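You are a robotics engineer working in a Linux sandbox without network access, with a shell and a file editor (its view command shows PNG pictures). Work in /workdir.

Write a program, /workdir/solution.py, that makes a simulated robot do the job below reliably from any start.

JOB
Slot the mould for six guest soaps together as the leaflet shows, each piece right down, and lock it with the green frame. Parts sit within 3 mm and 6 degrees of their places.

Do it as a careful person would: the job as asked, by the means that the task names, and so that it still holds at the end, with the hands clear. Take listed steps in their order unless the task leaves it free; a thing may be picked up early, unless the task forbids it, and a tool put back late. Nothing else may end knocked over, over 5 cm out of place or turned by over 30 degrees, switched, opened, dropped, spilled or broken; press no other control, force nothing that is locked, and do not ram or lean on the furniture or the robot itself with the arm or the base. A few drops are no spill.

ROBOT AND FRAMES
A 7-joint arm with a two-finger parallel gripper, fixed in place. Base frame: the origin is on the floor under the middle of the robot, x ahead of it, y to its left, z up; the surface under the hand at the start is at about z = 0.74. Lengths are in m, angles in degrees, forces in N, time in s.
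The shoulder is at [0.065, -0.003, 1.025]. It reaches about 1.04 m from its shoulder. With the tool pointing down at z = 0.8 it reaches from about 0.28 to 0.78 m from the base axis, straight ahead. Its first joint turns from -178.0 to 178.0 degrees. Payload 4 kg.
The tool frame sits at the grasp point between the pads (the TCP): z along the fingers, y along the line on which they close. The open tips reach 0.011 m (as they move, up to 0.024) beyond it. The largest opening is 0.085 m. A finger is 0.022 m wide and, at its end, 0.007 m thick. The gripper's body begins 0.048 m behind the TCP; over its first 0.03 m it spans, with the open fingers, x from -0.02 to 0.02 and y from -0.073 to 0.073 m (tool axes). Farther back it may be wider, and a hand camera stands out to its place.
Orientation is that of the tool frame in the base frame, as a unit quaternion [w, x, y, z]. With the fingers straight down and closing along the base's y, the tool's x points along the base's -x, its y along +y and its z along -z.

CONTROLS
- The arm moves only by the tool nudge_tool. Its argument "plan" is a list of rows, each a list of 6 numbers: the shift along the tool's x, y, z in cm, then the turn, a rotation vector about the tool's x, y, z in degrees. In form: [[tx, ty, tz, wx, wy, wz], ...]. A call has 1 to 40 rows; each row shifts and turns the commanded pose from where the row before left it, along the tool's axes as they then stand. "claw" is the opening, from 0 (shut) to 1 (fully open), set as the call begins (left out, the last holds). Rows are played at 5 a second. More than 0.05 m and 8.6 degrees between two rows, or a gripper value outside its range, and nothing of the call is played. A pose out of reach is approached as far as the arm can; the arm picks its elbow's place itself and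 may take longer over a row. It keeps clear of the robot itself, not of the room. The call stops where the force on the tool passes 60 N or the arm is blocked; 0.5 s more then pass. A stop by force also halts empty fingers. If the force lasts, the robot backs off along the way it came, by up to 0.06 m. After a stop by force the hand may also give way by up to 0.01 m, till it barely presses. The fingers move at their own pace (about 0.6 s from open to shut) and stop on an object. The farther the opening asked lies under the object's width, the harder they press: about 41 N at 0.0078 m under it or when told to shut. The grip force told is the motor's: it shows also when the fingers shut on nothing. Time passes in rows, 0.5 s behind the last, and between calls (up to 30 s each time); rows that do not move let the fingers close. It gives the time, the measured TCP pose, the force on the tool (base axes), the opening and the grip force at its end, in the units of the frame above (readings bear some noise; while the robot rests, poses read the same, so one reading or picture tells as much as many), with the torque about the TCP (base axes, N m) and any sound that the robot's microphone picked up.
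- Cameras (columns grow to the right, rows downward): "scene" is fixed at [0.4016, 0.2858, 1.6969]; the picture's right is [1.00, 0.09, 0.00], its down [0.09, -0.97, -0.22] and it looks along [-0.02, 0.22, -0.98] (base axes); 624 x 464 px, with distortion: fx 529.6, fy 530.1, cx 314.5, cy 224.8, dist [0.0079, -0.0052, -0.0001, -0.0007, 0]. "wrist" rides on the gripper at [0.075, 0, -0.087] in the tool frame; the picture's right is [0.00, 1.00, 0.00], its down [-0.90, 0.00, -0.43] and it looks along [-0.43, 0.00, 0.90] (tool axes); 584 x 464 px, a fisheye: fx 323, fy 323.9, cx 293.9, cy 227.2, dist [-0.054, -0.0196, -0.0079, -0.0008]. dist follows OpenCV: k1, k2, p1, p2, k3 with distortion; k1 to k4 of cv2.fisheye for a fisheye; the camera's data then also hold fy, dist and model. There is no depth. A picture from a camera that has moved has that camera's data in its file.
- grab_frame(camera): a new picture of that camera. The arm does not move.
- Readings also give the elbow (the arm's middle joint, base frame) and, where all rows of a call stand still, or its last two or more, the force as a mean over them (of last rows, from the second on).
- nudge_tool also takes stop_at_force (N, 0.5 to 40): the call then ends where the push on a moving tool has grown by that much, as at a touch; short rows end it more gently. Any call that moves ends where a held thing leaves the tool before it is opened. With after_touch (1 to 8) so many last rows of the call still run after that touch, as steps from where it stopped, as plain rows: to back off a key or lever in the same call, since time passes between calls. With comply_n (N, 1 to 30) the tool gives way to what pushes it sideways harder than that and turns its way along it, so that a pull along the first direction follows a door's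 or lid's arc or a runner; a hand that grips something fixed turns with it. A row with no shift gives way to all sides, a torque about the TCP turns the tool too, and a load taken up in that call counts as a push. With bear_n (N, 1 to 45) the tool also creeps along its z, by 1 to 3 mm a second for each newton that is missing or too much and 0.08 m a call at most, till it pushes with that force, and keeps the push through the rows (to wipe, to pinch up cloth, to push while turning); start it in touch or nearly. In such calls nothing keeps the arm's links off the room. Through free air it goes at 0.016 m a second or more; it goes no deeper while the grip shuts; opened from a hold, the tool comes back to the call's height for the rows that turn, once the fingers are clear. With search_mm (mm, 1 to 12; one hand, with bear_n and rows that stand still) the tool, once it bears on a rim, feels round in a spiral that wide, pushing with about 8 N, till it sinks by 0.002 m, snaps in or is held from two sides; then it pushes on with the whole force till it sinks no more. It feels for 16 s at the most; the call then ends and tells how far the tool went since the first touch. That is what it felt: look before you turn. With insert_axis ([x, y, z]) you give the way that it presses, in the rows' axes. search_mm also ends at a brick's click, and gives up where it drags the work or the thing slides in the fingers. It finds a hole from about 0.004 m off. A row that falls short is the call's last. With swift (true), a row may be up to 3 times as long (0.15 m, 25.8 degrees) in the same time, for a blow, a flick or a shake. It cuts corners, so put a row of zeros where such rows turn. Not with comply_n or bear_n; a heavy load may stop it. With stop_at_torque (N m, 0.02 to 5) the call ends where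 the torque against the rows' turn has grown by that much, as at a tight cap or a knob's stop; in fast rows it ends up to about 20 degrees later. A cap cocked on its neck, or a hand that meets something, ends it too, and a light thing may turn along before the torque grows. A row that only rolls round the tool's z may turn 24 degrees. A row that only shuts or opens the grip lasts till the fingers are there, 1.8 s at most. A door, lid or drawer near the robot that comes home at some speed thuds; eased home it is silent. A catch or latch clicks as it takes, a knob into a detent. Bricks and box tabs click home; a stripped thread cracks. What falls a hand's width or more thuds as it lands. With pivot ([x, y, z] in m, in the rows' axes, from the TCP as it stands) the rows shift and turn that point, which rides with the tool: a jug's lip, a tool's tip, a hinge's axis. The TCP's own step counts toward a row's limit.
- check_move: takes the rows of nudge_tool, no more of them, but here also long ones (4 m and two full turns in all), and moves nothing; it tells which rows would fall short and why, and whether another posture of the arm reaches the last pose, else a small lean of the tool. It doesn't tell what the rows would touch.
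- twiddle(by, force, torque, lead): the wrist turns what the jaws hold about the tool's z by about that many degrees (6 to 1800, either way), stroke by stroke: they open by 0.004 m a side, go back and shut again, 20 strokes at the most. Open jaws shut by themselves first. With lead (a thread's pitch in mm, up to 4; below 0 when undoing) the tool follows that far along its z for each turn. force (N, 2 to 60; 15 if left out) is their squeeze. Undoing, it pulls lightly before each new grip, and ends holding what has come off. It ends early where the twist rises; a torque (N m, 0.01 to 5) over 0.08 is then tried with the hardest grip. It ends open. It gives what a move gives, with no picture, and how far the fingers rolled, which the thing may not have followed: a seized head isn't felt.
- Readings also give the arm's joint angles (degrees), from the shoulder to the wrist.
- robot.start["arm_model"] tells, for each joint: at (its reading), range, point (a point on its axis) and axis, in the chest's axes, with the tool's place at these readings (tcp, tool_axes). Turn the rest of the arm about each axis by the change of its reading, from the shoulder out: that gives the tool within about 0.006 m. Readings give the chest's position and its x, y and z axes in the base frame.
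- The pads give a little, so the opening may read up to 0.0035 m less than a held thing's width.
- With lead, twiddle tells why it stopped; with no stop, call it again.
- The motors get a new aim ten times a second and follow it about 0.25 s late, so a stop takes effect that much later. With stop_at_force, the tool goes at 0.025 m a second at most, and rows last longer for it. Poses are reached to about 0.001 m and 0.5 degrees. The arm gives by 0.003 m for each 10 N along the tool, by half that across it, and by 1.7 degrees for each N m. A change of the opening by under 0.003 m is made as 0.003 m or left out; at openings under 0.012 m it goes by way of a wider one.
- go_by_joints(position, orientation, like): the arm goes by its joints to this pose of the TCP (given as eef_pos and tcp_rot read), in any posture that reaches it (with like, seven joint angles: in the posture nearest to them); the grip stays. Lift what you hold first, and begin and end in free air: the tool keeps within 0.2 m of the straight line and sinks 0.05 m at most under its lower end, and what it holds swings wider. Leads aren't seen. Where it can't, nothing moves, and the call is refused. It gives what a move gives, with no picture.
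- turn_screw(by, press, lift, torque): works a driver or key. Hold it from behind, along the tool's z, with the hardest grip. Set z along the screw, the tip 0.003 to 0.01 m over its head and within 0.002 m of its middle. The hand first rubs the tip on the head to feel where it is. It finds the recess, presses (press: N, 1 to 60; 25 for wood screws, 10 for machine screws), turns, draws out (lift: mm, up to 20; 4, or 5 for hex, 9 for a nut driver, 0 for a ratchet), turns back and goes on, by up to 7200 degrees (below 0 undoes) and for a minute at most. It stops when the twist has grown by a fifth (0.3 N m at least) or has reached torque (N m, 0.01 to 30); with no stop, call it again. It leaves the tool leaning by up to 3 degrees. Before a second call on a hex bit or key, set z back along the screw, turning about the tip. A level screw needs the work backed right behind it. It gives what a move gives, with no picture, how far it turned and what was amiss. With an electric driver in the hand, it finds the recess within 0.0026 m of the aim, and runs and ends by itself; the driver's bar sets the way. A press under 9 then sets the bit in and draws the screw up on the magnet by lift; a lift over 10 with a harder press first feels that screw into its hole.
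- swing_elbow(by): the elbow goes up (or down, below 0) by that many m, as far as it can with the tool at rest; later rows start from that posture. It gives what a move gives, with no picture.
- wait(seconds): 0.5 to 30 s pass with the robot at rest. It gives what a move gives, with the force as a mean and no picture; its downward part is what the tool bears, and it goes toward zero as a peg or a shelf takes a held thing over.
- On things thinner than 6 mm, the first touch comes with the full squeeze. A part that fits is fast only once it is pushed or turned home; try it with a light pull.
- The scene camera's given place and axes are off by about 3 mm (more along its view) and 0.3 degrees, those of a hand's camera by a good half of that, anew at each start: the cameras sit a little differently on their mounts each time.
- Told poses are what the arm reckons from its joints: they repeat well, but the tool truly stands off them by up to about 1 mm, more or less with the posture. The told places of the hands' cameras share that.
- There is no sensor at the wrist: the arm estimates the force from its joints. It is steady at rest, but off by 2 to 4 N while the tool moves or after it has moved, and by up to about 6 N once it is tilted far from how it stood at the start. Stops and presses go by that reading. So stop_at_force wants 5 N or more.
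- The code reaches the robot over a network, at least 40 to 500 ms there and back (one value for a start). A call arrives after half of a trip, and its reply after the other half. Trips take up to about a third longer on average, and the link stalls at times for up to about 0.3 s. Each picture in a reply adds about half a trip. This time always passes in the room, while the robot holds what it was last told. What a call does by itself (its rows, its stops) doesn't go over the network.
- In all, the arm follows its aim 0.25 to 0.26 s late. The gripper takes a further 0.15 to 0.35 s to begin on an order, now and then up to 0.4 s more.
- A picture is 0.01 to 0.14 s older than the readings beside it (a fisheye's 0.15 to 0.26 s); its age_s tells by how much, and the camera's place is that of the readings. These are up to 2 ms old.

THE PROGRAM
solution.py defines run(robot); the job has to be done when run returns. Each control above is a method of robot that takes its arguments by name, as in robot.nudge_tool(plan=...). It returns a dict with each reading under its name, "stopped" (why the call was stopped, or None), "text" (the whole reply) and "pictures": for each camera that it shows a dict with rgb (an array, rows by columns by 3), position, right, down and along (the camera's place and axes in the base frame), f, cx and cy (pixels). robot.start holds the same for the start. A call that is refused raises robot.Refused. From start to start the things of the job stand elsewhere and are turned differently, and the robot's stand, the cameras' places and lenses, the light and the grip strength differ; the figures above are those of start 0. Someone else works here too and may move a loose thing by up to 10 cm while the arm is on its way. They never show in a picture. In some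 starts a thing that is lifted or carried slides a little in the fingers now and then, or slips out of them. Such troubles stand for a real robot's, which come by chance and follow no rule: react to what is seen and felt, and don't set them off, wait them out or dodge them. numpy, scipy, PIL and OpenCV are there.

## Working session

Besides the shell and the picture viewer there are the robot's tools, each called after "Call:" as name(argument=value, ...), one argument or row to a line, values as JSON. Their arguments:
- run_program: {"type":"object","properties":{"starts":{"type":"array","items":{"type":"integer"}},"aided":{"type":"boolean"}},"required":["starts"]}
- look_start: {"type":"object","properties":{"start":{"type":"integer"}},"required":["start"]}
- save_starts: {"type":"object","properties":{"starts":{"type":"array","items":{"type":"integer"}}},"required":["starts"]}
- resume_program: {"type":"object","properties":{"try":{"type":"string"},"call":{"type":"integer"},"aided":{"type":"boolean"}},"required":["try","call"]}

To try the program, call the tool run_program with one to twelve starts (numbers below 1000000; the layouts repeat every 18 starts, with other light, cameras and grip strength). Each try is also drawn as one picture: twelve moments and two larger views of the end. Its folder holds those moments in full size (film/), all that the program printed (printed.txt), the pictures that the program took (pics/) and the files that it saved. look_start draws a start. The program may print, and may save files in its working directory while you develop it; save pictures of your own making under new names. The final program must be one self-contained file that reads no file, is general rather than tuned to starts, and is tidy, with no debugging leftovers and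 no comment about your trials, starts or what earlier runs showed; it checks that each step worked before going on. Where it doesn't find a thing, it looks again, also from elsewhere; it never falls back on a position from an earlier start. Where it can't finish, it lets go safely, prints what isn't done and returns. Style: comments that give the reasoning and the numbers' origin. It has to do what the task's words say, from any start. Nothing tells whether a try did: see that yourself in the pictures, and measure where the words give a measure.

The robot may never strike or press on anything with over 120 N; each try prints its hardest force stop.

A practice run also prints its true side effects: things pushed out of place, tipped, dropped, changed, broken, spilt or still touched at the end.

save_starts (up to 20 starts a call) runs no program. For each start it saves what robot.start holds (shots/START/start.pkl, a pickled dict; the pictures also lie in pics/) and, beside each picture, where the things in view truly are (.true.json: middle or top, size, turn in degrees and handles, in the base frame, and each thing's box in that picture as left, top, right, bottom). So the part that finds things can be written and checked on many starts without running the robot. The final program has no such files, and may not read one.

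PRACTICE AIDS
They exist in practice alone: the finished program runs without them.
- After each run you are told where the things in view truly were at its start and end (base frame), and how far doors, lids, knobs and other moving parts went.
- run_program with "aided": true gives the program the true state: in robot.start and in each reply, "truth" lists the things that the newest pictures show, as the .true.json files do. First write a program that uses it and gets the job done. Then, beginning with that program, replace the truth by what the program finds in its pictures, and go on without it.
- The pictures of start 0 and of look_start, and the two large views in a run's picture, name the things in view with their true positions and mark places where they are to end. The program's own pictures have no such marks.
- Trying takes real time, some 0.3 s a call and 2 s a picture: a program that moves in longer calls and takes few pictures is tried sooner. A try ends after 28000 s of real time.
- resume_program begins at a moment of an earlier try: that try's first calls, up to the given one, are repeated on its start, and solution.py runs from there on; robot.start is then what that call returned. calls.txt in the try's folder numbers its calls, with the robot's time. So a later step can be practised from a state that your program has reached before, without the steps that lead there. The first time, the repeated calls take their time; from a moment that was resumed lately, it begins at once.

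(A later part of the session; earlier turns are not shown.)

```bash
cd /workdir; ls runs/036_start1011/pics | tr '\n' ' '; echo; cat dev/t37.py; cat dev/lib.py; sed -n 1,130p dev/p6_job.py
```

```text
000_scene.json 000_scene.png 000_wrist.json 000_wrist.png 005_scene.json 005_scene.png 009_wrist.json 009_wrist.png 012_wrist.json 012_wrist.png 016_scene.json 016_scene.png 018_wrist.json 018_wrist.png 022_wrist.json 022_wrist.png 025_wrist.json 025_wrist.png 029_wrist.json 029_wrist.png 032_wrist.json 032_wrist.png 036_scene.json 036_scene.png 038_wrist.json 038_wrist.png 042_wrist.json 042_wrist.png 045_wrist.json 045_wrist.png 049_wrist.json 049_wrist.png 053_wrist.json 053_wrist.png 057_wrist.json 057_wrist.png 061_wrist.json 061_wrist.png 063_scene.json 063_scene.png 067_wrist.json 067_wrist.png 069_scene.json 069_scene.png 072_wrist.json 072_wrist.png 076_wrist.json 076_wrist.png 080_scene.json 080_scene.png 082_wrist.json 082_wrist.png 086_wrist.json 086_wrist.png 089_wrist.json 089_wrist.png 093_wrist.json 093_wrist.png 097_wrist.json 097_wrist.png 101_scene.json 101_scene.png 103_wrist.json 103_wrist.png 106_wrist.json 106_wrist.png 109_wrist.json 109_wrist.png 111_scene.json 111_scene.png 114_wrist.json 114_wrist.png 117_wrist.json 117_wrist.png 120_wrist.json 120_wrist.png 128_wrist.json 128_wrist.png 132_wrist.json 132_wrist.png 135_wrist.json 135_wrist.png 139_wrist.json 139_wrist.png 144_wrist.json 144_wrist.png 148_wrist.json 148_wrist.png 152_wrist.json 152_wrist.png 155_wrist.json 155_wrist.png 163_wrist.json 163_wrist.png 167_wrist.json 167_wrist.png 170_wrist.json 170_wrist.png 174_wrist.json 174_wrist.png 179_wrist.json 179_wrist.png 183_wrist.json 183_wrist.png 186_wrist.json 186_wrist.png 190_wrist.json 190_wrist.png 197_wrist.json 197_wrist.png 201_wrist.json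 201_wrist.png 204_wrist.json 204_wrist.png 208_wrist.json 208_wrist.png 211_wrist.json 211_wrist.png 216_wrist.json 216_wrist.png 220_wrist.json 220_wrist.png 223_wrist.json 223_wrist.png 227_wrist.json 227_wrist.png 234_wrist.json 234_wrist.png 237_wrist.json 237_wrist.png 241_wrist.json 241_wrist.png 245_wrist.json 245_wrist.png 248_wrist.json 248_wrist.png 252_wrist.json 252_wrist.png 257_wrist.json 257_wrist.png 260_wrist.json 260_wrist.png 263_wrist.json 263_wrist.png 266_wrist.json 266_wrist.png 270_wrist.json 270_wrist.png 273_wrist.json 273_wrist.png 277_wrist.json 277_wrist.png 280_wrist.json 280_wrist.png 283_wrist.json 283_wrist.png 287_wrist.json 287_wrist.png 290_wrist.json 290_wrist.png 293_wrist.json 293_wrist.png 297_wrist.json 297_wrist.png 300_wrist.json 300_wrist.png 303_wrist.json 303_wrist.png 307_wrist.json 307_wrist.png 310_wrist.json 310_wrist.png 313_wrist.json 313_wrist.png 317_wrist.json 317_wrist.png 320_wrist.json 320_wrist.png 323_wrist.json 323_wrist.png 327_wrist.json 327_wrist.png 330_wrist.json 330_wrist.png 333_wrist.json 333_wrist.png 338_wrist.json 338_wrist.png 341_wrist.json 341_wrist.png 344_wrist.json 344_wrist.png 348_wrist.json 348_wrist.png 351_wrist.json 351_wrist.png 354_wrist.json 354_wrist.png 358_wrist.json 358_wrist.png 361_wrist.json 361_wrist.png 364_wrist.json 364_wrist.png 
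exec(open('/workdir/dev/lib.py').read())
def replay(run):
    """the opening survey of a recorded try, fed with its own pictures"""
    n=int(run.split('start')[1])%18; truth,_,_=world(n)
    r=R(); r.start=pickle.load(open(f'/workdir/shots/{n}/start.pkl','rb')); j=Job(r)
    fs=[f for f in sorted(glob.glob(f'/workdir/runs/{run}/pics/*.png')) if '/000_' not in f]; seen=[]
    def look(camera='wrist'):
        f=fs.pop(0); assert camera in f,(camera,f); seen.append(f); print('   <%s>'%f[-13:]); j.last=load_view(f,.026); return j.last
    j.arm.look=look; j.arm.travel=j.arm.grip=j.arm.straighten=lambda *a,**k:True
    return j,truth
if __name__=='__main__':
    j,truth=replay(sys.argv[1])
    j.calibrate(); j.find(j.frame); ims=[]
    for rack,tr in zip(j.racks,truth.racks):
        j.take_stock(rack); print('RACK off',mmdeg(gap(tr.local,rack.local))); ims.append(overlay(j.scene,j.last,2)[0:760,200:1000])
    for p in j.pieces[:-1]:
        print(p.shape.name,min((apply(inv(q.local),p.local[:3,3])*1e3 for q in truth.pieces if q.shape is p.shape),key=np.linalg.norm))
    sheet(ims,2,'b1019')
import sys,time
for f in ('p1_model','p2_vision','p3_arm','dbg','p4_place','p5_plan','p6_job'): exec(compile(open(f'/workdir/dev/{f}.py').read(),f,'exec'))
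class R:
    Refused=Exception
def world(n):
    r=R(); r.start=pickle.load(open(f'/workdir/shots/{n}/start.pkl','rb')); j=Job(r)
    T=json.load(open(glob.glob(f'/workdir/shots/{n}/pics/*scene.true.json')[0]))
    T=T if isinstance(T,list) else T['things']
    g=lambda name:[t for t in T if t['name']==name]
    b=g('mould base')[0]; j.base.local=pose(*b['centre'][:2],.74,b['yaw'])
    f=g('clamping frame')[0]; j.frame.local=pose(*f['centre'][:2],.74,f['yaw'])
    l=np.array(g('long divider')[0]['centre'][:2]); ss=sorted([np.array(t['centre'][:2]) for t in g('mould side')],key=lambda c:np.linalg.norm(c-l))
    d=l-ss[0]; yaw=np.degrees(np.arctan2(d[1],d[0]))-90
    j.racks[0].local=pose(*l,.74,yaw)@pose(y=-.044)
    e=np.mean([t['centre'][:2] for t in g('mould end')],0); s=np.mean([t['centre'][:2] for t in g('short divider')],0); d=s-e
    j.racks[1].local=pose(*(e+s)/2,.74,np.degrees(np.arctan2(d[1],d[0]))-90)
    for p in j.pieces[:-1]: p.local,p.parent=p.world(),None
    j.homes={p:p.local for p in j.pieces}
    return j,r,T
def seat_up_to(j,k):
    """seat the first k pieces in leaflet order"""
    todo=sorted(j.pieces,key=lambda p:ORDER.index(p.shape))
    for p in todo[:k]:
        s=j.free_seats(p.shape)[0][0]; j.seats[p]=s; p.local,p.parent=s,j.base
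    return todo[k] if k<8 else None
def snapfile(run,n): return (glob.glob(f'/workdir/runs/{run}/snap{n:03d}.pkl')+glob.glob(f'/workdir/runs/{run}/*/snap{n:03d}.pkl'))[0]
def job_from(run,n):
    sc,v=unsnap(snapfile(run,n)); j,_,_=world(int(run.split('start')[1])%18)
    j.scene=sc; b=sc.bodies; j.base=b[0]; j.racks=b[1:3]; old=j.pieces; j.pieces=b[3:]; j.frame=next((p for p in b if p.shape is FRAME),None)
    j.homes={p:next(o.local for o in old if o.shape is p.shape) for p in j.pieces}
    for p in j.pieces:
        if p.parent is j.base:
            cands=[s@pose(yaw=a) for k,ss in STEPS if k is p.shape for s in ss for a in (0,180)]
            j.seats[p]=min(cands,key=lambda s:np.linalg.norm(gap(s,p.local)*[1,1,1,.1,.1,.1]))
        if p.parent is HAND: j.held=p
    return j,v
def sheet(ims,cols,name='a'):
    while len(ims)%cols: ims.append(ims[0]*0)
    cv2.imwrite(f'/workdir/pics/{name}.png',np.vstack([np.hstack(ims[i:i+cols]) for i in range(0,len(ims),cols)]))
def evid(t):
    e=t.evidence; return cv2.resize(np.uint8(np.dstack([np.clip(-e,0,1)*120,np.clip(e,0,1)*255,np.clip(e,0,1)*255])),None,fx=2,fy=2,interpolation=0)


# ---------------------------------------------------------------- the job

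PADS = pose(z=0.012)            # the middle of what the shut pads cover, in the tool frame
IN_PLANE = np.array([1, 0, 1, 0, 1, 0])     # the ways in which a piece can slide between the pads
CLEAR = 3.5 * MM      # over a rim: more than the error in a held piece's height
DIP = 5 * MM          # under a rim: enough to tell a caught end from a free one although arm and pads give
# Shifts along and across (mm) at which a caught piece is tried again; the steps are smaller than the play.
DITHER = [(0, 0), (0.3, 0.4), (0.5, -0.7), (0.5, 1.1), (1.0, 0), (-0.7, 0), (0.8, -1.4)]


class Moved(Exception):
    """The mould is not where it was last seen."""


def hovering(half, offset, heights):
    """A piece's pose over its seat from its lengthwise shift, its ends' shifts across and their heights."""
    shift, *across = offset
    return pose(shift, np.mean(across), np.mean(heights), yaw=(across[0] - across[1]) / (2 * half) / DEG,
                pitch=(heights[1] - heights[0]) / (2 * half) / DEG)


class Job(Planner):
    def __init__(self, robot):
        super().__init__(robot)
        # A held piece hangs on the pinch, which lies between the pads with its z pointing down the piece.
        self.pinch, self.anchor = Body(None, PADS, HAND), PADS
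        self.held, self.width, self.misses = None, 0.0, 0

    # ------------------------------------------------------------ taking and setting down

    @property
    def in_hand(self):
        return self.held.world(np.eye(4))

    def spot(self, view, piece):
        """Fit a piece that is about to be gripped; if it is not where it was last seen, look further."""
        if piece.parent is self.base or piece is self.frame:
            thing = piece.chain()[-1]
            there = self.settle(view, thing)
            if not there:
                report(thing, "is not where it was last seen")
                self.find(thing)
            return there
        before = piece.local
        there = self.align(view, piece, [before]) > 0.4
        say("   spot", piece.shape.name, "match %.2f" % self.scene.match(view, [piece]), mmdeg(gap(before, piece.local)), vs_truth(self, piece, view))  #DBG
        snap(self, view, "spot")  #DBG
        if not there:
            report(piece, "is not where it was last seen")
            piece.local = before
            self.lose(piece)
        return there

    def close_on(self, piece, hold):
        """Look at an upright piece from just above, go down and shut the fingers; tells whether they hold it."""
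        self.arm.travel(raised(piece.world() @ hold, 0.04), claw=claw(OPEN))
        if not self.spot(self.arm.look(), piece):
            return False
        grasp = piece.world() @ hold
        self.arm.move(raised(grasp, 0.03))
        self.arm.trim()
        if self.arm.move(grasp, step=0.005, stop_at_force=10):
            self.arm.grip(0)
            say("   width %.4f" % self.arm.opening, self.arm.reading["grip_force"], self.arm.reading["wrist_force"])  #DBG
            if -3.5 * MM < self.arm.opening - FITS[piece.shape].thickness < 2 * MM:
                return True
        report(piece, "could not be gripped")
        self.let_go()
        self.lose(piece)
        return False

    def let_go(self, opening=OPEN):
        self.arm.grip(opening)
        self.arm.move(self.arm.aim @ pose(z=-0.045), step=0.015)

    def take(self, piece, in_hand, width):
        self.seats.pop(piece, None)
        self.pinch.local = self.anchor = PADS @ pose(pitch=np.arctan2(-in_hand[0, 2], -in_hand[2, 2]) / DEG)
        piece.parent, piece.local = self.pinch, inv(self.anchor) @ in_hand
        self.held, self.arm.holding, self.width = piece, True, width

    def pick(self, piece, hold):
        if not self.close_on(piece, hold):
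            return False
        # The pads square the piece up between them; within their plane it stays as it stood.
        stood = gap(self.arm.tool @ PADS, piece.world() @ hold @ PADS) * IN_PLANE
        self.take(piece, PADS @ twist(stood) @ inv(hold @ PADS), self.arm.opening)
        self.arm.move(raised(self.arm.aim, 0.025), step=0.008)
        return True

    def watch_held(self, view, slides=None):
        """Fit the held piece near its last place. Where it hangs clear, slides tells how far to look besides."""
        piece, pinch, leeway = self.held, self.pinch, FITS[self.held.shape].leeway
        if piece.shape is SIDE:
            # If its ledge slides out from between the pads, they close up and centre it anew.
            piece.local, self.width = piece.local @ pose(y=(self.arm.opening - self.width) / 2), self.arm.opening
        pinch.local = self.anchor
        self.scene.search(view, pinch, spread(0, 0, 3, 0, 0, 0))
        self.scene.fit([view], {pinch: (leeway, self.anchor)}, radii=(3, 2, 1.5, 1.5))
        if slides is not None:
            self.follow_slide(view, slides)
        else: say("   held %.2f" % self.scene.match(view, [piece]), mmdeg(gap(self.anchor, pinch.local)), vs_truth(self, piece, view))  #DBG

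    def follow_slide(self, view, slides):
        """Look for the held piece farther down the pads, and take a clearly better fit there for a slide."""
        piece, pinch = self.held, self.pinch
        wide = FITS[piece.shape].leeway + slides * [0.15, 0, 1, 0, 1, 0]

        def merit():
            # A plate's ends are easily confused with edges behind them, but then its thickness looks wrong.
            return self.scene.match(view, [piece]) - 0.1 * max(0, abs(self.scene.sag(view, piece)) / MM - 2)

        tries = [(merit() + 0.1, pinch.local)]
        pinch.local = pinch.local @ pose(z=0.005)
        for _ in range(2):
            pinch.local = pinch.local @ pose(z=self.scene.sag(view, piece))
        # First close to where its thickness puts it, then at all places at which the pads could still hold it.
        for start, limits in (pinch.local, slides / [3, 1, 3, 1, 1, 1]), (self.anchor @ pose(z=0.01), slides):
            pinch.local = start
            for scale in (1, 0.4):
                self.scene.search(view, pinch, limits * scale)
            self.scene.fit([view], {pinch: (wide, self.anchor)}, radii=(3, 2, 1.5, 1.5))
            tries.append((merit(), pinch.local))
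        pinch.local = max(tries, key=lambda t: t[0])[1]
        slid = gap(self.anchor, pinch.local) * IN_PLANE
        say("   held", np.array([t[0] for t in tries]), mmdeg(gap(self.anchor, pinch.local)), "sag %.1f" % (self.scene.sag(view, piece) * 1e3), "w %.4f" % self.arm.opening, vs_truth(self, piece, view), "SLID" * int(np.linalg.norm(slid[:3]) > 2.5 * MM))  #DBG
        if (np.abs(slid) > spread(1.5, 1.5, 1.5, 1, 1, 1)).any():
            pinch.local, piece.local = pinch.local @ inv(twist(slid)), twist(slid) @ piece.local
```

```bash
cd /workdir; cat dev/p4_place.py
```

```text
# ---------------------------------------------------------------- the work place

# The leaflet's steps 2 to 6, with the seats in the base's axes.
STEPS = [(SIDE, [pose(yaw=a) @ pose(0, -0.0464, 0.008) for a in (0, 180)]),
         (END, [pose(x, 0, 0.016, yaw=90) for x in (0.089, -0.089)]),
         (SHORT, [pose(x, 0, 0.016, yaw=90) for x in (0.029, -0.029)]),
         (LONG, [pose(z=0.016)]),
         (FRAME, [pose(z=0.053)])]
ORDER = [shape for shape, _ in STEPS]

ON_TABLE = spread(5, 5, 0.4, 0.1, 0.1, 3)
IN_RACK = spread(3, 3, 0.5, 0.5, 0.1, 1)
IN_MOULD = spread(0.3, 0.5, 0.15, 0.7, 0.1, 0.4)
PLAY = spread(1.2, 1.5, 0, 0, 0, 1.5)
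SLACK = spread(0.15, 0.15, 0.15, 0.02, 0.02, 0.02)     # between the told places of two hand pictures
GAP = 1.5 * MM        # between the hand and other things: the errors of arm and camera together
TIPPED = pose(z=0.0005, roll=7)       # a side pushed past its balance rests so on its groove's outer rim


class Unfinished(Exception):
    """The job cannot go on."""


def report(body, mishap):
    print(f"The {body.shape.name} {mishap}.")


def within(A, B, limits):
    return (np.abs(gap(A, B)) < limits).all()


class Workplace:
    """Where everything is, and the looking that keeps this true.

    A piece is in stock (at its home: a rack, or the table for the frame), held, seated, missing (not
    seen since it fell or was moved) or a stray (seen, but lying anyhow).
    """

    def __init__(self, robot):
        self.arm, self.scene = Arm(robot), Scene()
        self.rng = np.random.default_rng(0)
        origin = pose(z=TABLE_Z)
        self.base, self.frame = Body(BASE, origin), Body(FRAME, origin)
        long_rack, short_rack = self.racks = [Body(LONG_RACK, origin), Body(SHORT_RACK, origin)]
        self.pieces = [Body(shape, pose(0, y, 0.006), long_rack)
                       for shape, y in ((SIDE, 0), (SIDE, -0.044), (LONG, 0.044))]
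        self.pieces += [Body(shape, pose(x, y, 0.006), short_rack)
                        for shape, y in ((END, -0.023), (SHORT, 0.023)) for x in (0.061, -0.061)]
        self.pieces.append(self.frame)
        self.scene.bodies = [self.base] + self.racks + self.pieces
        self.homes, self.seats, self.missing, self.strays = {}, {}, [], []

    def family(self, body):
        return [b for b in self.scene.bodies if body in b.chain()]

    def others(self, body):
        return [b for b in self.scene.bodies if body not in b.chain()]

    def clear(self, shape, place, others, margin=GAP):
        return not any(clash(shape, place, other.shape, other.world(), margin) for other in others)

    def sides(self):
        return [piece for piece in self.seats if piece.shape is SIDE]

    def free_seats(self, shape):
        """The empty seats for a kind of piece, each way round that it fits: a side's grooves face inwards."""
        taken = [seat[:3, 3] for piece, seat in self.seats.items() if piece.shape is shape]
        return [[seat @ pose(yaw=turn) for turn in ((0,) if shape is SIDE else (0, 180))]
                for seat in STEPS[ORDER.index(shape)][1] if all(apart(seat[:3, 3], t) > 0.01 for t in taken)]

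    def tipped(self, piece):
        """Whether this is a side whose top is farther out than its groove's play explains."""
        top = apply(inv(self.seats[piece]) @ piece.local, piece.shape.high * [0, 0, 1])
        return piece.shape is SIDE and top[1] < -4 * MM

    def sits(self, piece, seat):
        """Whether a piece is right down in a seat: within the job's 3 mm, less what a picture may err by."""
        off = inv(self.base.local @ seat) @ piece.world()
        rise = (apply(off, piece.shape.points) - piece.shape.points)[:, 2].max()
        return rise < 2.3 * MM and within(np.eye(4), off, spread(3, 3, 3, 10, 3, 3))

    def beliefs(self, body):
        """How far a thing on the table, and each piece seated in it, may stand from where it was last seen."""
        free = {body: (ON_TABLE, level(body.local, TABLE_Z))}
        for piece, seat in self.seats.items():
            if piece.parent is body:
                expected = seat @ twist(np.clip(gap(seat, piece.local), -PLAY, PLAY))
                free[piece] = (IN_MOULD, expected @ TIPPED if self.tipped(piece) else expected)
        return free

    def follow_side(self, view, side):
        """A side that no longer matches the picture has probably been tipped, or has fallen back."""
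        share, before = self.scene.match(view, [side]), side.local
        if share < 0.6:
            side.local = self.seats[side] @ pose(roll=3.5)
            self.scene.search(view, side, spread(1.2, 0.8, 0, 5, 0, 0))
            self.scene.fit([view], {side: IN_MOULD}, radii=(2.5, 1.5))
            # With the frame round it, a side has no room to tip; the frame's own edges were taken for it.
            if (self.scene.match(view, [side]) < max(share + 0.2, 0.6)
                    or clash(SIDE, side.world(), FRAME, self.frame.world(view.tool), -MM)):
                side.local = before
            else:  #DBG
                say("   side refit %.2f" % share, mmdeg(gap(before, side.local)))  #DBG

    def settle(self, view, body, reach=6, turn=2.5, least=0.5):
        """Fit a thing that lies within reach (mm) and turn of its last place; tells whether it is there."""
        before = {b: b.local for b in self.family(body)}
        self.scene.search(view, body, spread(reach, reach, 0, 0, 0, turn))
        self.scene.fit([view], {body: self.beliefs(body)[body]}, radii=(4, 3))
        for side in self.sides() if body is self.base else ():
            self.follow_side(view, side)
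        self.scene.fit([view], self.beliefs(body), radii=(2.5, 2, 1.5, 1.5))
        # A rack's own edges are faint, so it is judged by what stands in it.
        share = self.scene.match(view, [b for b in before if b not in self.racks])
        say("   settle", body.shape.name, "match %.2f" % share, "moved", mmdeg(gap(before[body], body.local)))  #DBG
        snap(self, view, "settle")  #DBG
        # The base may be in its place although pieces have been knocked out of it.
        there = share >= least or body is self.base and self.scene.match(view, [body]) >= 0.6
        if not there:
            for b, local in before.items():
                b.local = local
        return there

    def align(self, view, piece, places):
        """Fit a piece that stands in its rack within 1 cm of one of these places; tells how well it matches."""
        tries = []
        # The rack's end is easily taken for the piece's own, so the fit begins at several points along it.
        for place, along in product(places, (0, -4, 4, -8, 8)):
            piece.local = place @ pose(x=along * MM)
            self.scene.search(view, piece, spread(2, 3, 0, 0, 0, 1))
            self.scene.fit([view], {piece: IN_RACK})
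            # Among fits that are about as good, the nearest wins.
            merit = self.scene.match(view, [piece]) + 0.5 * self.scene.ends(view, piece)
            tries.append((merit - 0.01 * abs(gap(place, piece.local)[0]) / MM, piece.local))
        piece.local = max(tries, key=lambda t: t[0])[1]
        return self.scene.match(view, [piece])

    def overhead(self, T, height=0.16, turn=0):
        """A tool pose from which the hand camera looks down on this place, from its far side."""
        x, y = T[:2, 3] - self.arm.shoulder[:2]
        return self.arm.within_reach(pose(*T[:2, 3], TABLE_Z + height, yaw=np.arctan2(y, x) / DEG + turn) @ FLIP)

    def look_round(self, T, height=0.16):
        """Pictures of a place from three sides."""
        views = []
        for turn in (-90, 0, 90):
            self.arm.travel(self.overhead(T, height, turn))
            views.append(self.arm.look())
        return views

    def survey(self):
        """Pictures of the whole work place: from where the arm is, then with the arm out to either side."""
        fixed = self.arm.look("scene")
        yield fixed
        eye, along = fixed.told[:3, 3], fixed.told[:3, 2]
        x, y, _ = eye + along * (TABLE_Z - eye[2]) / along[2] - self.arm.shoulder
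        for aside in (-30, 30, 0):
            self.arm.travel(pose(*self.arm.shoulder[:2], TABLE_Z + 0.28, yaw=np.arctan2(y, x) / DEG + aside)
                            @ pose(x=0.45, pitch=-25) @ FLIP)
            yield from (self.arm.look("scene"), self.arm.look())

    def in_range(self, point):
        return 0.25 < apart(point, self.arm.shoulder) < 0.85

    def find(self, body):
        """Find a thing anywhere on the table by its colours, and make sure of it by its edges from close by."""
        for view in self.survey():
            for score, place in self.scene.sweep(view, body):
                say("   sweep", body.shape.name, "%.2f" % score, place[:2, 3], "%.0f" % heading(place))  #DBG
                if score > 0.2 and self.in_range(place[:3, 3]):
                    # The base looks the same turned by half a turn, but its seats are known by their side.
                    turned = body is self.base and abs(wrap(heading(place) - heading(body.local))) > 90
                    body.local = place @ pose(yaw=180 * turned)
                    self.arm.travel(self.overhead(place))
                    if self.settle(self.arm.look(), body, reach=14, turn=5):
                        self.homes[body] = body.local
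                        return
        raise Unfinished(f"the {body.shape.name} was not found")

    def calibrate(self):
        """Fit the hand camera's seat: only with the right one does the base stay put as the hand turns."""
        for _ in range(3):
            self.scene.mount = np.zeros(6)
            self.find(self.base)
            views = self.look_round(self.base.local, 0.14)
            if self.settle(views[1], self.base):
                self.scene.fit(views, self.beliefs(self.base), radii=(7, 5, 4, 3, 2, 1.5, 1.5),
                               mount=spread(2, 2, 2, 0.2, 0.2, 0.2), slack=SLACK)
                say("mount", mmdeg(self.scene.mount), [round(self.scene.match(v, [self.base]), 2) for v in views])  #DBG
                if min(self.scene.match(view, [self.base]) for view in views) > 0.6:
                    return
        raise Unfinished("the hand camera's pictures of the base do not agree")

    def take_stock(self, rack):
        """Find a rack, then each piece in it by itself, and which way round it stands."""
        self.find(rack)
        view = self.arm.look()
        for piece in self.family(rack)[1:]:
            place, piece.parent = piece.world(), None
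            share = self.align(view, piece, [place, place @ pose(yaw=180)] if piece.shape is SIDE else [place])
            self.homes[piece] = level(piece.local, place[2, 3]) if share > 0.5 else place
            say("   stock", piece.shape.name, round(share, 2), mmdeg(gap(place, piece.local)), vs_truth(self, piece, view))  #DBG
        snap(self, view, "stock")  #DBG

    def audit(self, views, fresh=None):
        """Check the mould in these pictures; a piece that is not right down in its seat counts as missing."""
        if not self.settle(views[1], self.base, least=0.4):
            report(self.base, "is not where it was last seen")
            self.find(self.base)
            views = self.look_round(self.base.local)
        free = self.beliefs(self.base)
        if fresh is not None:
            free[fresh] = (spread(2, 2, 3, 2, 2, 1), self.seats[fresh])
        self.scene.fit(views, free, radii=(6, 4, 3, 2, 1.5, 1.5), slack=SLACK)
        if fresh is not None: say("CHECK", fresh.shape.name, mmdeg(gap(self.seats[fresh], fresh.local)), vs_truth(self, fresh, views[1]))  #DBG
        say("AUDIT", np.array([max(self.scene.match(v, [p]) for v in views) for p in self.seats]), "lean", np.array([mmdeg(gap(self.seats[p], p.local))[3] for p in self.sides()]))  #DBG
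        for v in views: snap(self, v, "check")  #DBG
        for piece in [p for p, seat in self.seats.items()
                      if not self.sits(p, seat) or max(self.scene.match(view, [p]) for view in views) < 0.4]:
            report(piece, "is not seen right down in its seat")
            self.lose(piece)

    # ------------------------------------------------------------ pieces that have gone astray

    def lose(self, piece):
        """Strike a piece from the scene; the search for it begins at its last place."""
        say("LOSE", piece.shape.name)  #DBG
        piece.local, piece.parent = piece.world(self.arm.tool), None
        self.scene.bodies.remove(piece)
        self.seats.pop(piece, None)
        self.strays = [p for p in self.strays if p is not piece]
        self.missing.append(piece)

    def make_out(self, piece, guesses, views, least):
        """Fit a missing piece from these poses, each turned over in all ways; tells whether it is there."""
        shape, last, tries = piece.shape, piece.local, [(0, piece.local)]
        middle = pose(z=shape.boxes[:, 1, 2].min() / 2 if shape is FRAME else shape.middle[2])
        self.scene.bodies.append(piece)
        for guess, yaw, roll in product(guesses, (0, 180), (0, 180)):
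            piece.local = guess @ middle @ pose(yaw=yaw, roll=roll) @ inv(middle)
            self.scene.fit(views, {piece: spread(6, 6, 6, 6, 6, 6)}, radii=(8, 6, 4, 3, 2, 1.5, 1.5))
            shares = [self.scene.match(view, [piece], (0, 1) if shape is FRAME else (0, 2)) for view in views]
            # One picture may be blocked. A piece that looks the same either way up is taken as upright.
            tries.append((np.average(np.sort(shares), weights=(0.3, 1, 1)) + 0.03 * piece.local[2, 2], piece.local))
        share, piece.local = max(tries, key=lambda t: t[0])
        say("   make out", shape.name, np.array([t[0] for t in tries[1:]]), describe(piece), vs_truth(self, piece, views[1]))  #DBG
        for v in views: snap(self, v, "stray")  #DBG
        if share < least:
            self.scene.bodies.remove(piece)
            piece.local = last
            return False
        self.regain(piece)
        return True

    def recheck(self, views, spot):
        """A falling piece may have knocked the loose ones round this spot."""
        for piece in self.pieces:
            if piece.parent is None and piece not in self.missing and apart(piece.local[:3, 3], spot) < 0.1:
                self.scene.fit(views, {piece: spread(2, 2, 0.5, 3, 0.5, 1)}, radii=(4, 3, 2, 1.5))
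                say("   recheck", piece.shape.name, np.array([self.scene.match(view, [piece]) for view in views]))  #DBG
                if max(self.scene.match(view, [piece]) for view in views) < 0.35:
                    self.lose(piece)

    def locate(self):
        """Look for the piece that went missing last: at its last place, then at the patches of its colour
        near and far. Tells whether it, or another one that was missing, has been found."""
        shape, searched = self.missing[-1].shape, []
        near = [apply(self.missing[-1].local, shape.middle)]
        far = (patch for view in self.survey() if view.on_hand
               for patch in Traces(self.scene, view, shape.hue).patches(shape))
        leads = (lead for lead in chain(near, far)
                 if self.in_range(lead) and all(apart(lead, spot) > 0.04 for spot in searched))
        for lead in islice(leads, 10):
            searched.append(lead)
            views = self.look_round(pose(*lead), 0.17)
            self.recheck(views, lead)
            for piece in self.missing[::-1]:
                # A pose that is some millimetres off can still match by half, so a quick guess must do better.
                guesses = [piece.local] if apart(piece.local[:3, 3], lead) < 0.1 else []
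                if self.make_out(piece, guesses, views, least=0.75):
                    return True
                traces = [Traces(self.scene, view, piece.shape.hue) for view in views]
                patches = traces[1].patches(piece.shape)
                say("   patches", piece.shape.name, lead[:2], np.array(patches)[:, :2].round(3).tolist() if patches else None)  #DBG
                near += patches
                close = [patch for patch in patches if apart(patch, lead) < 0.13]
                guesses += [hunt(traces, piece.shape, patch, self.rng) for patch in close[:1] + close[:3]]
                if self.make_out(piece, guesses, views, least=0.55):
                    return True
        return False

    def regain(self, piece):
        """Tell whether a piece that has been found is seated, in stock, or a stray."""
        self.missing.remove(piece)
        seat = next((s for s in chain(*self.free_seats(piece.shape)) if self.sits(piece, s)), None)
        if piece is self.frame and within(level(piece.local, TABLE_Z), piece.local, spread(1, 1, 2, 2, 2, 1)):
            self.homes[piece] = piece.local
        elif seat is not None:
            self.seats[piece] = seat
            piece.local, piece.parent = inv(self.base.local) @ piece.local, self.base
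        elif not any(within(self.homes[piece] @ pose(yaw=turn), piece.local, spread(20, 3, 2.5, 12, 2, 3))
                     for turn in (0, 180)):
            self.strays.append(piece)
            # The fit may have sunk it a little into what it lies on, which would leave no room for the tips.
            lifts = [raised(piece.local, lift * MM) for lift in np.arange(0, 3, 0.25)]
            lifts = [place for place in lifts if piece.shape.lowest(place) > TABLE_Z] or lifts[-1:]
            free = (place for place in lifts if self.clear(piece.shape, place, self.others(piece), -0.4 * MM))
            piece.local = next(free, lifts[0])
        say("RECOVERED", piece.shape.name, "seated" if piece in self.seats else "stray" if piece in self.strays else "stock")  #DBG
```

```bash
cd /workdir; cat dev/p2_vision.py
```

```text
# ---------------------------------------------------------------- seeing

# The hand camera's told place in the tool frame; its view leans 25.5 degrees towards the fingers.
CAMERA = pose(0.075, 0, -0.087, pitch=-25.5) @ pose(yaw=90)


def camera_pose(picture):
    T = pose(*picture["position"])
    T[:3, :3] = Rotation.from_matrix(np.c_[picture["right"], picture["down"], picture["along"]]).as_matrix()
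    return T


def hues(rgb):
    logs = np.log(rgb + 0.02)
    return logs[..., [0, 2]] - logs[..., 1:2]


class View:
    """One picture with its camera."""

    def __init__(self, picture, told, opening):
        self.lens, self.told, self.opening = picture, told, opening
        self.rgb = np.asarray(picture["rgb"], np.float32) / 255
        self.on_hand = picture.get("model") == "fisheye"
        self.tool = told @ inv(CAMERA) if self.on_hand else None
        # Blur mixes light, not grey levels: only with the gamma undone does an edge stay in its place.
        self.light = cv2.GaussianBlur(self.rgb ** 2.2, (0, 0), 0.6)
        # The table top, by far the largest blue thing, tells the camera's colour cast and exposure.
        colours = self.rgb[::3, ::3][self.rgb[::3, ::3, 2] > 0.3]
        every = hues(colours)
        blueness = every[:, 1] - every[:, 0]
        table = (blueness > 0.6 * np.percentile(blueness, 90)) & (every[:, 1] > 0)
        self.cast = np.median(every[table], axis=0) - BLUE if table.sum() > 500 else np.zeros(2)
        self.exposure = np.median(colours[table, 1]) if table.sum() > 500 else 0.55

    def project(self, points):
        """Pixels of points given in the camera's axes."""
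        lens, k = self.lens, self.lens["dist"]
        x, y, z = points.T
        if self.on_hand:
            r = np.hypot(x, y) + 1e-12
            a = np.arctan2(r, z)
            scale = a * (1 + k[0] * a ** 2 + k[1] * a ** 4 + k[2] * a ** 6 + k[3] * a ** 8) / r
            u, v = x * scale, y * scale
        else:
            x, y = x / np.maximum(z, 1e-3), y / np.maximum(z, 1e-3)
            r2 = np.minimum(x * x + y * y, 2.0)
            scale = 1 + k[0] * r2 + k[1] * r2 ** 2 + k[4] * r2 ** 3
            u = x * scale + 2 * k[2] * x * y + k[3] * (r2 + 2 * x * x)
            v = y * scale + 2 * k[3] * x * y + k[2] * (r2 + 2 * y * y)
        return np.c_[lens["f"] * u + lens["cx"], lens["fy"] * v + lens["cy"]]

    def rays(self, pixels):
        """Unit rays of pixels in the camera's axes; the lens bends them alike all round its centre."""
        centre = np.array([self.lens["cx"], self.lens["cy"]])
        angles = np.linspace(0, 62 if self.on_hand else 45, 99) * DEG
        radii = self.project(np.c_[np.sin(angles), 0 * angles, np.cos(angles)])[:, 0] - centre[0]
        out = (pixels - centre) * [1, self.lens["f"] / self.lens["fy"]]
        radius = np.linalg.norm(out, axis=1) + 1e-9
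        off_axis = np.interp(radius, radii, angles)
        return np.c_[out * (np.sin(off_axis) / radius)[:, None], np.cos(off_axis)]

    def covers(self, points, pixels):
        """Which points fall within the picture; the fisheye's round field ends at about 57 degrees."""
        rows, columns = self.rgb.shape[:2]
        ahead = points[:, 2] > np.cos(57 * DEG) * np.linalg.norm(points, axis=1)
        return ahead & (pixels > 3).all(1) & (pixels < [columns - 4, rows - 4]).all(1)

    def likeness(self, rgb, hue, width):
        """How near these colours are to a hue, from 0 to 1."""
        return np.exp(-0.5 * ((hues(rgb) - self.cast - hue) ** 2).sum(-1) / width ** 2)

    def edges(self, outline, radius):
        """Offsets along the outline's normals, in quarter pixels, and at each the slope of the light and
        the contrast in grey levels. An edge with another hue on its inner side counts for less."""
        steps = np.arange(-radius - 2, radius + 2.01, 0.25)
        across = outline.pixels[:, None] + steps[:, None] * outline.normals[:, None]
        along = np.c_[-outline.normals[:, 1], outline.normals[:, 0]][:, None]
        light = np.maximum(np.mean([cv2.remap(self.light, (across + side * along).astype(np.float32), None,
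                                              cv2.INTER_CUBIC, borderMode=cv2.BORDER_REPLICATE)
                                    for side in (-1, 0, 1)], axis=0), 0)
        grey = light ** (1 / 2.2)
        slope = np.linalg.norm(light[:, 9:-3] - light[:, 3:-9], axis=2)
        contrast = 255 * np.linalg.norm(grey[:, 9:-3] - grey[:, 3:-9], axis=2) / 1.5
        like = self.likeness(grey, outline.body.shape.hue, 0.2)
        own = np.where(outline.inner[:, None], np.minimum(like[:, :-12], like[:, 12:]), like[:, :-12])
        return steps[6:-6], slope, contrast, 0.15 + 0.85 * own

    def nearest_edges(self, outline, radius):
        """For each point: the offset in pixels to the most likely edge, and how sure that edge is (0 to 1)."""
        steps, slope, contrast, own = self.edges(outline, radius)
        peak = np.zeros(slope.shape, bool)
        peak[:, 2:-2] = (slope[:, 2:-2] >= slope[:, 1:-3]) & (slope[:, 2:-2] > slope[:, 3:-1])
        merit = peak * contrast * own * np.exp(-0.5 * (steps / radius) ** 2)
        row, best = np.arange(len(merit)), np.clip(merit.argmax(1), 2, len(steps) - 3)
        a, b, c = slope[row, best - 2], slope[row, best], slope[row, best + 2]
        offset = steps[best] + 0.5 * np.clip(0.5 * (a - c) / np.minimum(a - 2 * b + c, -1e-9), -1, 1)
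        # Grain alone gives a contrast of about 2 grey levels.
        sure = np.clip((contrast[row, best] - 2) / 8, 0, 1) * np.minimum(2 * own[row, best], 1)
        return offset, sure * (merit.max(1) > 0)


class Outline:
    """The edge points of one body that a view should show."""

    def __init__(self, body, index, view, camera):
        self.body, self.ways = body, body.shape.ways[index]
        place = inv(camera) @ body.world(view.tool)
        self.points = apply(place, body.shape.points[index])
        self.pixels = view.project(self.points)
        slopes = np.stack([(view.project(self.points + 1e-6 * e) - self.pixels) / 1e-6 for e in np.eye(3)], 2)
        tangents = np.einsum("nij,nj->ni", slopes, self.ways @ place[:3, :3].T)
        length = np.linalg.norm(tangents, axis=1) + 1e-9
        self.normals = np.c_[-tangents[:, 1], tangents[:, 0]] / length[:, None]
        self.pull = np.einsum("ni,nij->nj", self.normals, slopes)
        # Normals point away from the body; swell is how many pixels an edge moves as the body grows.
        swell = (self.pull * (body.shape.outs[index] @ place[:3, :3].T)).sum(1)
        sign = np.where(swell < 0, -1, 1)[:, None]
        self.normals, self.pull, self.swell = self.normals * sign, self.pull * sign, np.abs(swell)
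        # An inner edge has a face of the body in view on either side, and often hardly any contrast.
        sight = (inv(place)[:3, 3] - body.shape.points[index]) * body.shape.outs[index]
        self.inner = (sight > 0.1 * np.linalg.norm(sight, axis=1)[:, None]).sum(1) == 2
        # An edge seen end-on tells nothing, and one on the underside is blurred by its own shadow.
        self.weight = np.clip(length / np.linalg.norm(self.pull, axis=1) / 0.5, 0, 1) ** 2
        if not body.held():
            heights = apply(body.world(), body.shape.points[index])[:, 2] - body.shape.lowest(body.world())
            self.weight *= np.where(heights < 1.5 * MM, 0.2, 1)
        # The camera lies in the plane of a held plate, so only edges across the plate tell how it has slid.
        self.blind = np.zeros((len(index), 6), bool)
        if body.held() and body.shape is not FRAME:
            self.blind[:, [0, 2, 4]] = self.ways[:, 1:2] == 0

    def jacobian(self, frame):
        """Pixels that the points move along their normals per twist of a frame (given in camera axes)."""
        pull = self.pull @ frame[:3, :3]
        return np.c_[pull, np.cross(apply(inv(frame), self.points), pull)] * ~self.blind


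CELL = 3 * MM


def plan_grid(middle):
    steps = np.arange(-0.6, 0.6, CELL)
    return np.stack(np.meshgrid(middle[0] + steps, middle[1] + steps), -1)


def stencil(outlines, yaw):
    """Convex outlines, turned by yaw and filled in on a small grid round their origin."""
    mask = np.zeros((99, 99), np.float32)
    for corners in outlines:
        hull = cv2.convexHull(np.int32((corners @ pose(yaw=yaw)[:2, :2].T / CELL + 49) * 16))
        cv2.fillConvexPoly(mask, hull, 1, shift=4)
    return mask


class Scene:
    """What is known of the things, and the fitting of their edges to pictures."""

    def __init__(self):
        self.bodies = []
        self.mount = np.zeros(6)

    def camera(self, view):
        return view.told @ twist(self.mount) if view.on_hand else view.told

    def present(self, view):
        return [b for b in self.bodies if view.on_hand or not b.held()]

    def screens(self, view):
        """The shapes that can hide something in a view, with their places."""
        hand = [(blinkers(round(view.opening / MM)), view.tool)] if view.on_hand else []
        return [(b.shape, b.world(view.tool)) for b in self.present(view)] + hand

    def visible(self, view, camera, points):
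        """Which points of the room are in the picture and behind neither the hand nor a known thing."""
        seen, eye = apply(inv(camera), points), camera[:3, 3]
        index = np.flatnonzero(view.covers(seen, view.project(seen)))
        for shape, place in self.screens(view):
            index = index[shape.hit(place, eye, points[index] - eye) >= 1]
        return index

    def outlines(self, view, camera, bodies):
        """The outlines of these bodies, of what they carry, and of what is in the hand."""
        found = []
        for body in self.present(view):
            if not body.held() and not any(b in bodies for b in body.chain()):
                continue
            index = self.visible(view, camera, apply(body.world(view.tool), body.shape.points))
            if len(index):
                found.append(Outline(body, index, view, camera))
        if found:
            # Two edges less than 3 pixels apart merge in the blur and pull each other off.
            every = np.vstack([o.pixels for o in found])
            tree = cKDTree(every)
            for o in found:
                distance, other = tree.query(o.pixels, k=12, distance_upper_bound=5)
                steps = every[np.minimum(other, len(every) - 1)] - o.pixels[:, None]
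                across = np.abs(np.einsum("nkj,nj->nk", steps, o.normals))
                along = np.sqrt(np.maximum((steps ** 2).sum(2) - across ** 2, 0))
                crowded = ((distance < 5) & (across > 0.5) & (across < 3) & (along > 1.5)).any(1)
                o.weight = o.weight * np.where(crowded, 0.5 if o.body.held() else 0.1, 1)
        return found

    def fit(self, views, free, radii=(4, 3, 2, 1.5, 1.5), mount=None, slack=None):
        """Move the free bodies till their edges lie on those of the pictures.

        free maps a body to its spread, or to (spread, expected pose). With mount, the hand camera's
        seat is fitted too; with slack, each picture may have been taken that far from where it is told.
        """
        bodies = list(free)
        sigma = [free[b][0] if isinstance(free[b], tuple) else free[b] for b in bodies]
        expected = [free[b][1] if isinstance(free[b], tuple) else b.local for b in bodies]
        fixed = np.full(6, 1e-9)
        sigma += [fixed if mount is None else mount] + [fixed if slack is None else slack] * len(views)
        # Blur makes a body look a little fatter or thinner. That must not pass for its being nearer or
        # farther, so each body has a swell as a further unknown.
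        stiffness = np.r_[np.concatenate(sigma), np.full(len(bodies), 0.15 * MM)] ** -2.0
        slips = np.zeros((len(views), 6))
        seat = 6 * len(bodies)
        for radius in radii:
            off = np.concatenate([gap(e, b.local) for e, b in zip(expected, bodies)]
                                 + [self.mount * (mount is not None), slips.ravel(), np.zeros(len(bodies))])
            normal, pull = np.diag(stiffness), -stiffness * off
            for n, view in enumerate(views):
                shift = view.tool @ twist(slips[n]) @ inv(view.tool) if view.on_hand else np.eye(4)
                camera = shift @ self.camera(view)
                for o in self.outlines(view, camera, bodies):
                    movers = [b for b in o.body.chain() if b in free]
                    if not movers:
                        continue
                    offset, sure = view.nearest_edges(o, radius)
                    # Edge places are good to about half a pixel; faint and far-off ones count less.
                    weight = o.weight * sure ** 2 / (1 + (offset / (0.3 * radius)) ** 2) / 0.5 ** 2
                    J = np.zeros((len(offset), len(off)))
                    for b in movers:
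                        at = 6 * bodies.index(b)
                        J[:, at:at + 6] = o.jacobian(inv(camera) @ b.world(view.tool))
                    J[:, bodies.index(movers[0]) - len(bodies)] = o.swell
                    if view.on_hand:
                        J[:, seat:seat + 6] = -o.jacobian(np.eye(4))
                        J[:, seat + 6 * n + 6:seat + 6 * n + 12] = -o.jacobian(inv(CAMERA))
                    normal += J.T @ (J * weight[:, None])
                    pull += J.T @ (weight * offset)
            step = np.linalg.solve(normal, pull)
            self.swells = step[-len(bodies):] * 1e3  #DBG
            step = step[:-len(bodies)].reshape(-1, 6)
            for b, s in zip(bodies, step):
                b.local = b.local @ twist(s)
            self.mount = self.mount + step[len(bodies)]
            slips += step[len(bodies) + 1:]
        return slips

    def match(self, view, bodies, ways=(0, 1)):
        """The share of these bodies' edges that the picture shows within a pixel.

        A thing that was shifted along its length still matches with its long edges, so the edges that
        run along two of its axes are counted apart and the worse share is told.
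        """
        hits, due = np.zeros(2), np.zeros(2)
        for o in self.outlines(view, self.camera(view), bodies):
            if o.body in bodies:
                offset, sure = view.nearest_edges(o, 2)
                hit = (np.abs(offset) < 1) * sure
                kinds = o.ways[:, ways] * (o.weight * np.where(o.inner, 0.25 + 0.75 * sure, 1))[:, None]
                hits, due = hits + hit @ kinds, due + kinds.sum(0)
        overall = hits.sum() / max(due.sum(), 10)
        return ((hits + 2 * overall) / (due + 2)).min()

    def ends(self, view, plate):
        """The share of the edges across a plate that the picture shows; a few chance hits count for little.
        They alone tell where it is along its length, but are so short that match hardly heeds them."""
        hits = [np.zeros(4)]
        for o in self.outlines(view, self.camera(view), [plate]):
            offset, sure = view.nearest_edges(o, 2)
            hits.append(((np.abs(offset) < 1) * sure)[o.ways[:, 1] == 1])
        return np.concatenate(hits).mean()

    def search(self, view, body, limits):
        """Try all poses of a body (with what it carries) within limits, in three of its six ways."""
        camera = self.camera(view)
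        mine = [o for o in self.outlines(view, camera, [body]) if body in o.body.chain()]
        if not mine:
            return
        ways = np.flatnonzero(limits)
        J = np.vstack([o.jacobian(inv(camera) @ body.world(view.tool))[:, ways] for o in mine])
        # Edges across the body are few, but they alone tell where it is along its length.
        weight = np.concatenate([o.weight * (2 - o.ways[:, 0]) for o in mine])
        radius = int(np.clip((np.abs(J) @ limits[ways]).max(), 4, 60))
        found = [view.edges(o, radius) for o in mine]
        steps = found[0][0]
        merit = weight[:, None] * np.vstack([(0.3 + np.tanh(contrast / 15)) * own for _, _, contrast, own in found])
        # The grid is so fine that most points move by 1.5 pixels at the most from node to node.
        counts = np.clip(np.percentile(np.abs(J), 97, axis=0) * limits[ways] / 1.5, 1, 16).astype(int)
        grid = np.stack(np.meshgrid(*[np.linspace(-1, 1, 2 * c + 1) for c in counts]), -1).reshape(-1, len(ways))
        # Among poses that look alike, the one nearest to the present one wins.
        score = -np.linalg.norm(grid, axis=1)
        grid = (grid * limits[ways]).astype(np.float32)
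        for j, m in zip(J.astype(np.float32), merit):
            score += m[np.clip(np.rint((grid @ j - steps[0]) * 4).astype(int), 0, len(steps) - 1)]
        body.local = body.local @ twist(np.eye(6)[:, ways] @ grid[score.argmax()])

    def sag(self, view, plate):
        """How much lower a held plate hangs than believed, by how thick it looks; good to about 2 mm."""
        camera = self.camera(view)
        place = inv(camera) @ plate.world(view.tool)
        for o in self.outlines(view, camera, []):
            offset, sure = view.nearest_edges(o, 3)
            x, y, z = apply(inv(place), o.points).T
            # The two long edges of its top face, from the fingers to the end under the camera.
            top = (o.ways[:, 0] == 1) & (z > plate.shape.high[2] - 0.1 * MM) & (x * inv(place)[0, 3] > 0)
            rims = [top & (y * side > 1.5 * MM) & (sure > 0.5) for side in (1, -1)]
            if plate.shape is not FRAME and min(rim.sum() for rim in rims) > 3:
                excess, gain = (sum(np.median(v[rim]) for rim in rims) for v in (offset, o.pull @ place[:3, 2]))
                return -excess / gain
        return 0.0

    def chart(self, view, grid, hue, z):
        """How like a hue the picture is at the nodes of a level grid."""
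        seen = apply(inv(self.camera(view)), np.c_[grid.reshape(-1, 2), np.full(grid.size // 2, z)])
        pixels = view.project(seen)
        pixels = np.where(view.covers(seen, pixels)[:, None], pixels, -9).reshape(grid.shape)
        return cv2.remap(view.likeness(view.rgb, hue, 0.13).astype(np.float32), pixels.astype(np.float32), None,
                         cv2.INTER_LINEAR)

    def sweep(self, view, body, count=2):
        """The few flat poses at which the picture's colours look most like the body with all it carries."""
        camera = self.camera(view)
        grid = plan_grid(camera[:3, 3] + camera[:3, 2] * (TABLE_Z - camera[2, 3]) / min(camera[2, 2], -0.5))
        flat = pose(*body.local[:2, 3], yaw=heading(body.local))
        layers = {}
        for part in self.bodies:
            if body in part.chain():
                corners = apply(inv(flat) @ part.world(), part.shape.corners)
                top = round(float(corners[..., 2].max(1).min()), 3)
                layers.setdefault((part.shape.hue, top), []).extend(corners[..., :2])
        charts = [self.chart(view, grid, hue, top) for hue, top in layers]
        best, yaws = np.full(grid.shape[:2], -np.inf), np.zeros(grid.shape[:2])
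        for yaw in range(0, 360, 6):
            score = 0
            for chart, outlines in zip(charts, layers.values()):
                # The hue counts for a pose inside the outline, and against it in a band 12 mm wide round it.
                mask = stencil(outlines, yaw)
                band = cv2.dilate(mask, cv2.getStructuringElement(cv2.MORPH_ELLIPSE, (9, 9))) - mask
                score = score + cv2.filter2D(chart, -1, mask / mask.sum() - band / band.sum()) / len(charts)
            yaws[score > best] = yaw
            best = np.maximum(best, score)
        found = []
        for _ in range(count):
            at = np.unravel_index(best.argmax(), best.shape)
            found.append((best[at], pose(*grid[at], yaw=yaws[at]) @ inv(flat) @ body.local))
            best[np.linalg.norm(grid - grid[at], axis=2) < 0.04] = -np.inf
        return found


class Traces:
    """What a view says of a piece that has gone astray, for every second pixel.

    evidence is 1 where the colour is the piece's although something else should be seen, -1 where it is
    the colour that should be seen, and 0 where that cannot be told. depth is the way to what should be seen.
    """

    def __init__(self, scene, view, hue):
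        self.view, self.camera = view, scene.camera(view)
        rgb = cv2.GaussianBlur(view.rgb, (0, 0), 1.0)[::2, ::2]
        size = rgb.shape[:2]
        pixels = 2.0 * np.indices(size)[::-1].reshape(2, -1).T
        rays = view.rays(pixels)
        self.rays = rays @ self.camera[:3, :3].T
        depth, due = np.full(len(rays), np.inf), np.tile(BLUE, (len(rays), 1))
        for shape, place in scene.screens(view):
            hit = shape.hit(place, self.camera[:3, 3], self.rays)
            due[hit < depth] = shape.hue or hue
            depth = np.minimum(depth, hit)
        seen = hues(rgb).reshape(-1, 2) - view.cast
        own, other = np.linalg.norm(seen - hue, axis=1), np.linalg.norm(seen - due, axis=1)
        # Dark pixels have no hue to speak of, and next to a known thing of the same hue nothing is sure.
        unsure = cv2.dilate(np.uint8((due == hue).all(1)).reshape(size), np.ones((5, 5))).ravel() > 0
        brightness = rgb.max(2).ravel() / view.exposure
        most = 1.0 * (own < 0.2) * (brightness > 0.35) * ~unsure
        # The gloss on the dark base looks just like a white piece in the shade.
        most[(due == BROWN).all(1) & (brightness < 1) & (hue == WHITE)] *= 0.1
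        self.evidence = (np.clip((other - own) / 0.12, -1, most) * view.covers(rays, pixels)).reshape(size)
        self.depth = depth.reshape(size)

    def patches(self, shape):
        """The middles of the patches that may be this shape, largest first; they are taken as 2 cm high."""
        count, labels = cv2.connectedComponents(
            cv2.morphologyEx(np.uint8(self.evidence > 0.5), cv2.MORPH_OPEN, np.ones((2, 2))))
        eye, found = self.camera[:3, 3], []
        for label in range(1, count):
            rays = self.rays[labels.ravel() == label]
            way = (TABLE_Z + 0.02 - eye[2]) / min(rays[:, 2].mean(), -0.2)
            found.append((len(rays) * (2 * way / self.view.lens["f"]) ** 2, eye + way * rays.mean(0)))
        most = 3 * np.sort(shape.high - shape.low)[1:].prod()
        return [middle for size, middle in sorted(found, key=lambda f: -f[0]) if 100 * MM ** 2 < size < most]

    def explained(self, shape, near, turns, middles, margin):
        """For many poses: the solid angle of the evidence round a place that the shape's hull covers."""
        eye, half = self.camera[:3, 3], shape.high - shape.middle + margin
        index = np.flatnonzero(self.evidence > 0.5)
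        index = index[np.linalg.norm(np.cross(self.rays[index], near - eye), axis=1) < 2 * half[0]]
        stride = len(index) // 100 + 1
        enter, leave = 0, self.depth.flat[index[::stride]] + 2 * MM
        for axes, size in zip(turns.transpose(2, 0, 1), half):
            slopes = axes @ self.rays[index[::stride]].T
            centre, reach = (axes * (middles - eye)).sum(1, keepdims=True) / slopes, size / np.abs(slopes)
            enter, leave = np.maximum(enter, centre - reach), np.minimum(leave, centre + reach)
        return (enter < leave).sum(1) * stride * (2 / self.view.lens["f"]) ** 2

    def refuted(self, shape, points, turns, middles):
        """For many poses: the solid angle of the shape that would show where it doesn't, from points in it."""
        seen = apply(inv(self.camera), (points @ turns.transpose(0, 2, 1) + middles[:, None]).reshape(-1, 3))
        column, row = np.clip(np.rint(self.view.project(seen) / 2).astype(int), 0, np.flip(self.depth.shape) - 1).T
        # What a known thing hides says next to nothing.
        hidden = np.linalg.norm(seen, axis=1) > self.depth[row, column] + 2 * MM
        against = np.where(hidden, 0.01, np.maximum(-self.evidence[row, column], 0)).reshape(len(turns), -1).mean(1)
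        sight = np.einsum("nij,ni->nj", turns, middles - self.camera[:3, 3])
        sizes = shape.boxes[:, 1] - shape.boxes[:, 0]
        faces = (sizes.prod(1)[:, None] / sizes).sum(0)
        return against * (np.abs(sight) @ faces) / np.linalg.norm(sight, axis=1) ** 3


def hunt(traces, shape, near, rng):
    """The pose, turned any way, at which a shape near this place best covers its traces in all views.

    Random poses are bred: the best twentieth of each round is copied with ever smaller changes.
    """
    points = rng.uniform(shape.low, shape.high, (2000, 3))
    points = points[shape.holds(points)][:120] - shape.middle
    corners = shape.corners.reshape(-1, 3) - shape.middle
    count = 1000
    turns = Rotation.from_quat(rng.normal(size=(count, 4))).as_matrix()
    middles = near + rng.normal(size=(count, 3)) * [0.02, 0.02, 0.03]
    # The patch may be just one end of it, since a side hardly shows against a rack of the same wood.
    middles[::2] -= np.einsum("nij,nj->ni", turns, rng.choice(points, count))[::2]
    for scale in np.geomspace(1, 0.07, 28):
        # Nothing lies under the table, or higher than on top of the mould.
        lowest = (turns[:, 2] @ corners.T).min(1)
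        middles[:, 2] = np.clip(middles[:, 2], TABLE_Z - lowest, TABLE_Z + 0.07 - lowest)
        order = np.argsort(sum(t.refuted(shape, points, turns, middles)
                               - t.explained(shape, near, turns, middles, 3 * MM * scale) for t in traces))
        best = pose(*middles[order[0]])
        best[:3, :3] = turns[order[0]]
        parents, vigour = order[np.arange(count) % (count // 20)], scale * rng.uniform(0, 1, (count, 1))
        middles = middles[parents] + rng.normal(size=(count, 3)) * 0.015 * vigour
        changes = Rotation.from_rotvec(rng.normal(size=(count, 3)) * [40, 20, 20] * DEG * vigour)
        turns = turns[parents] @ changes.as_matrix()
    return best @ pose(*-shape.middle)
```

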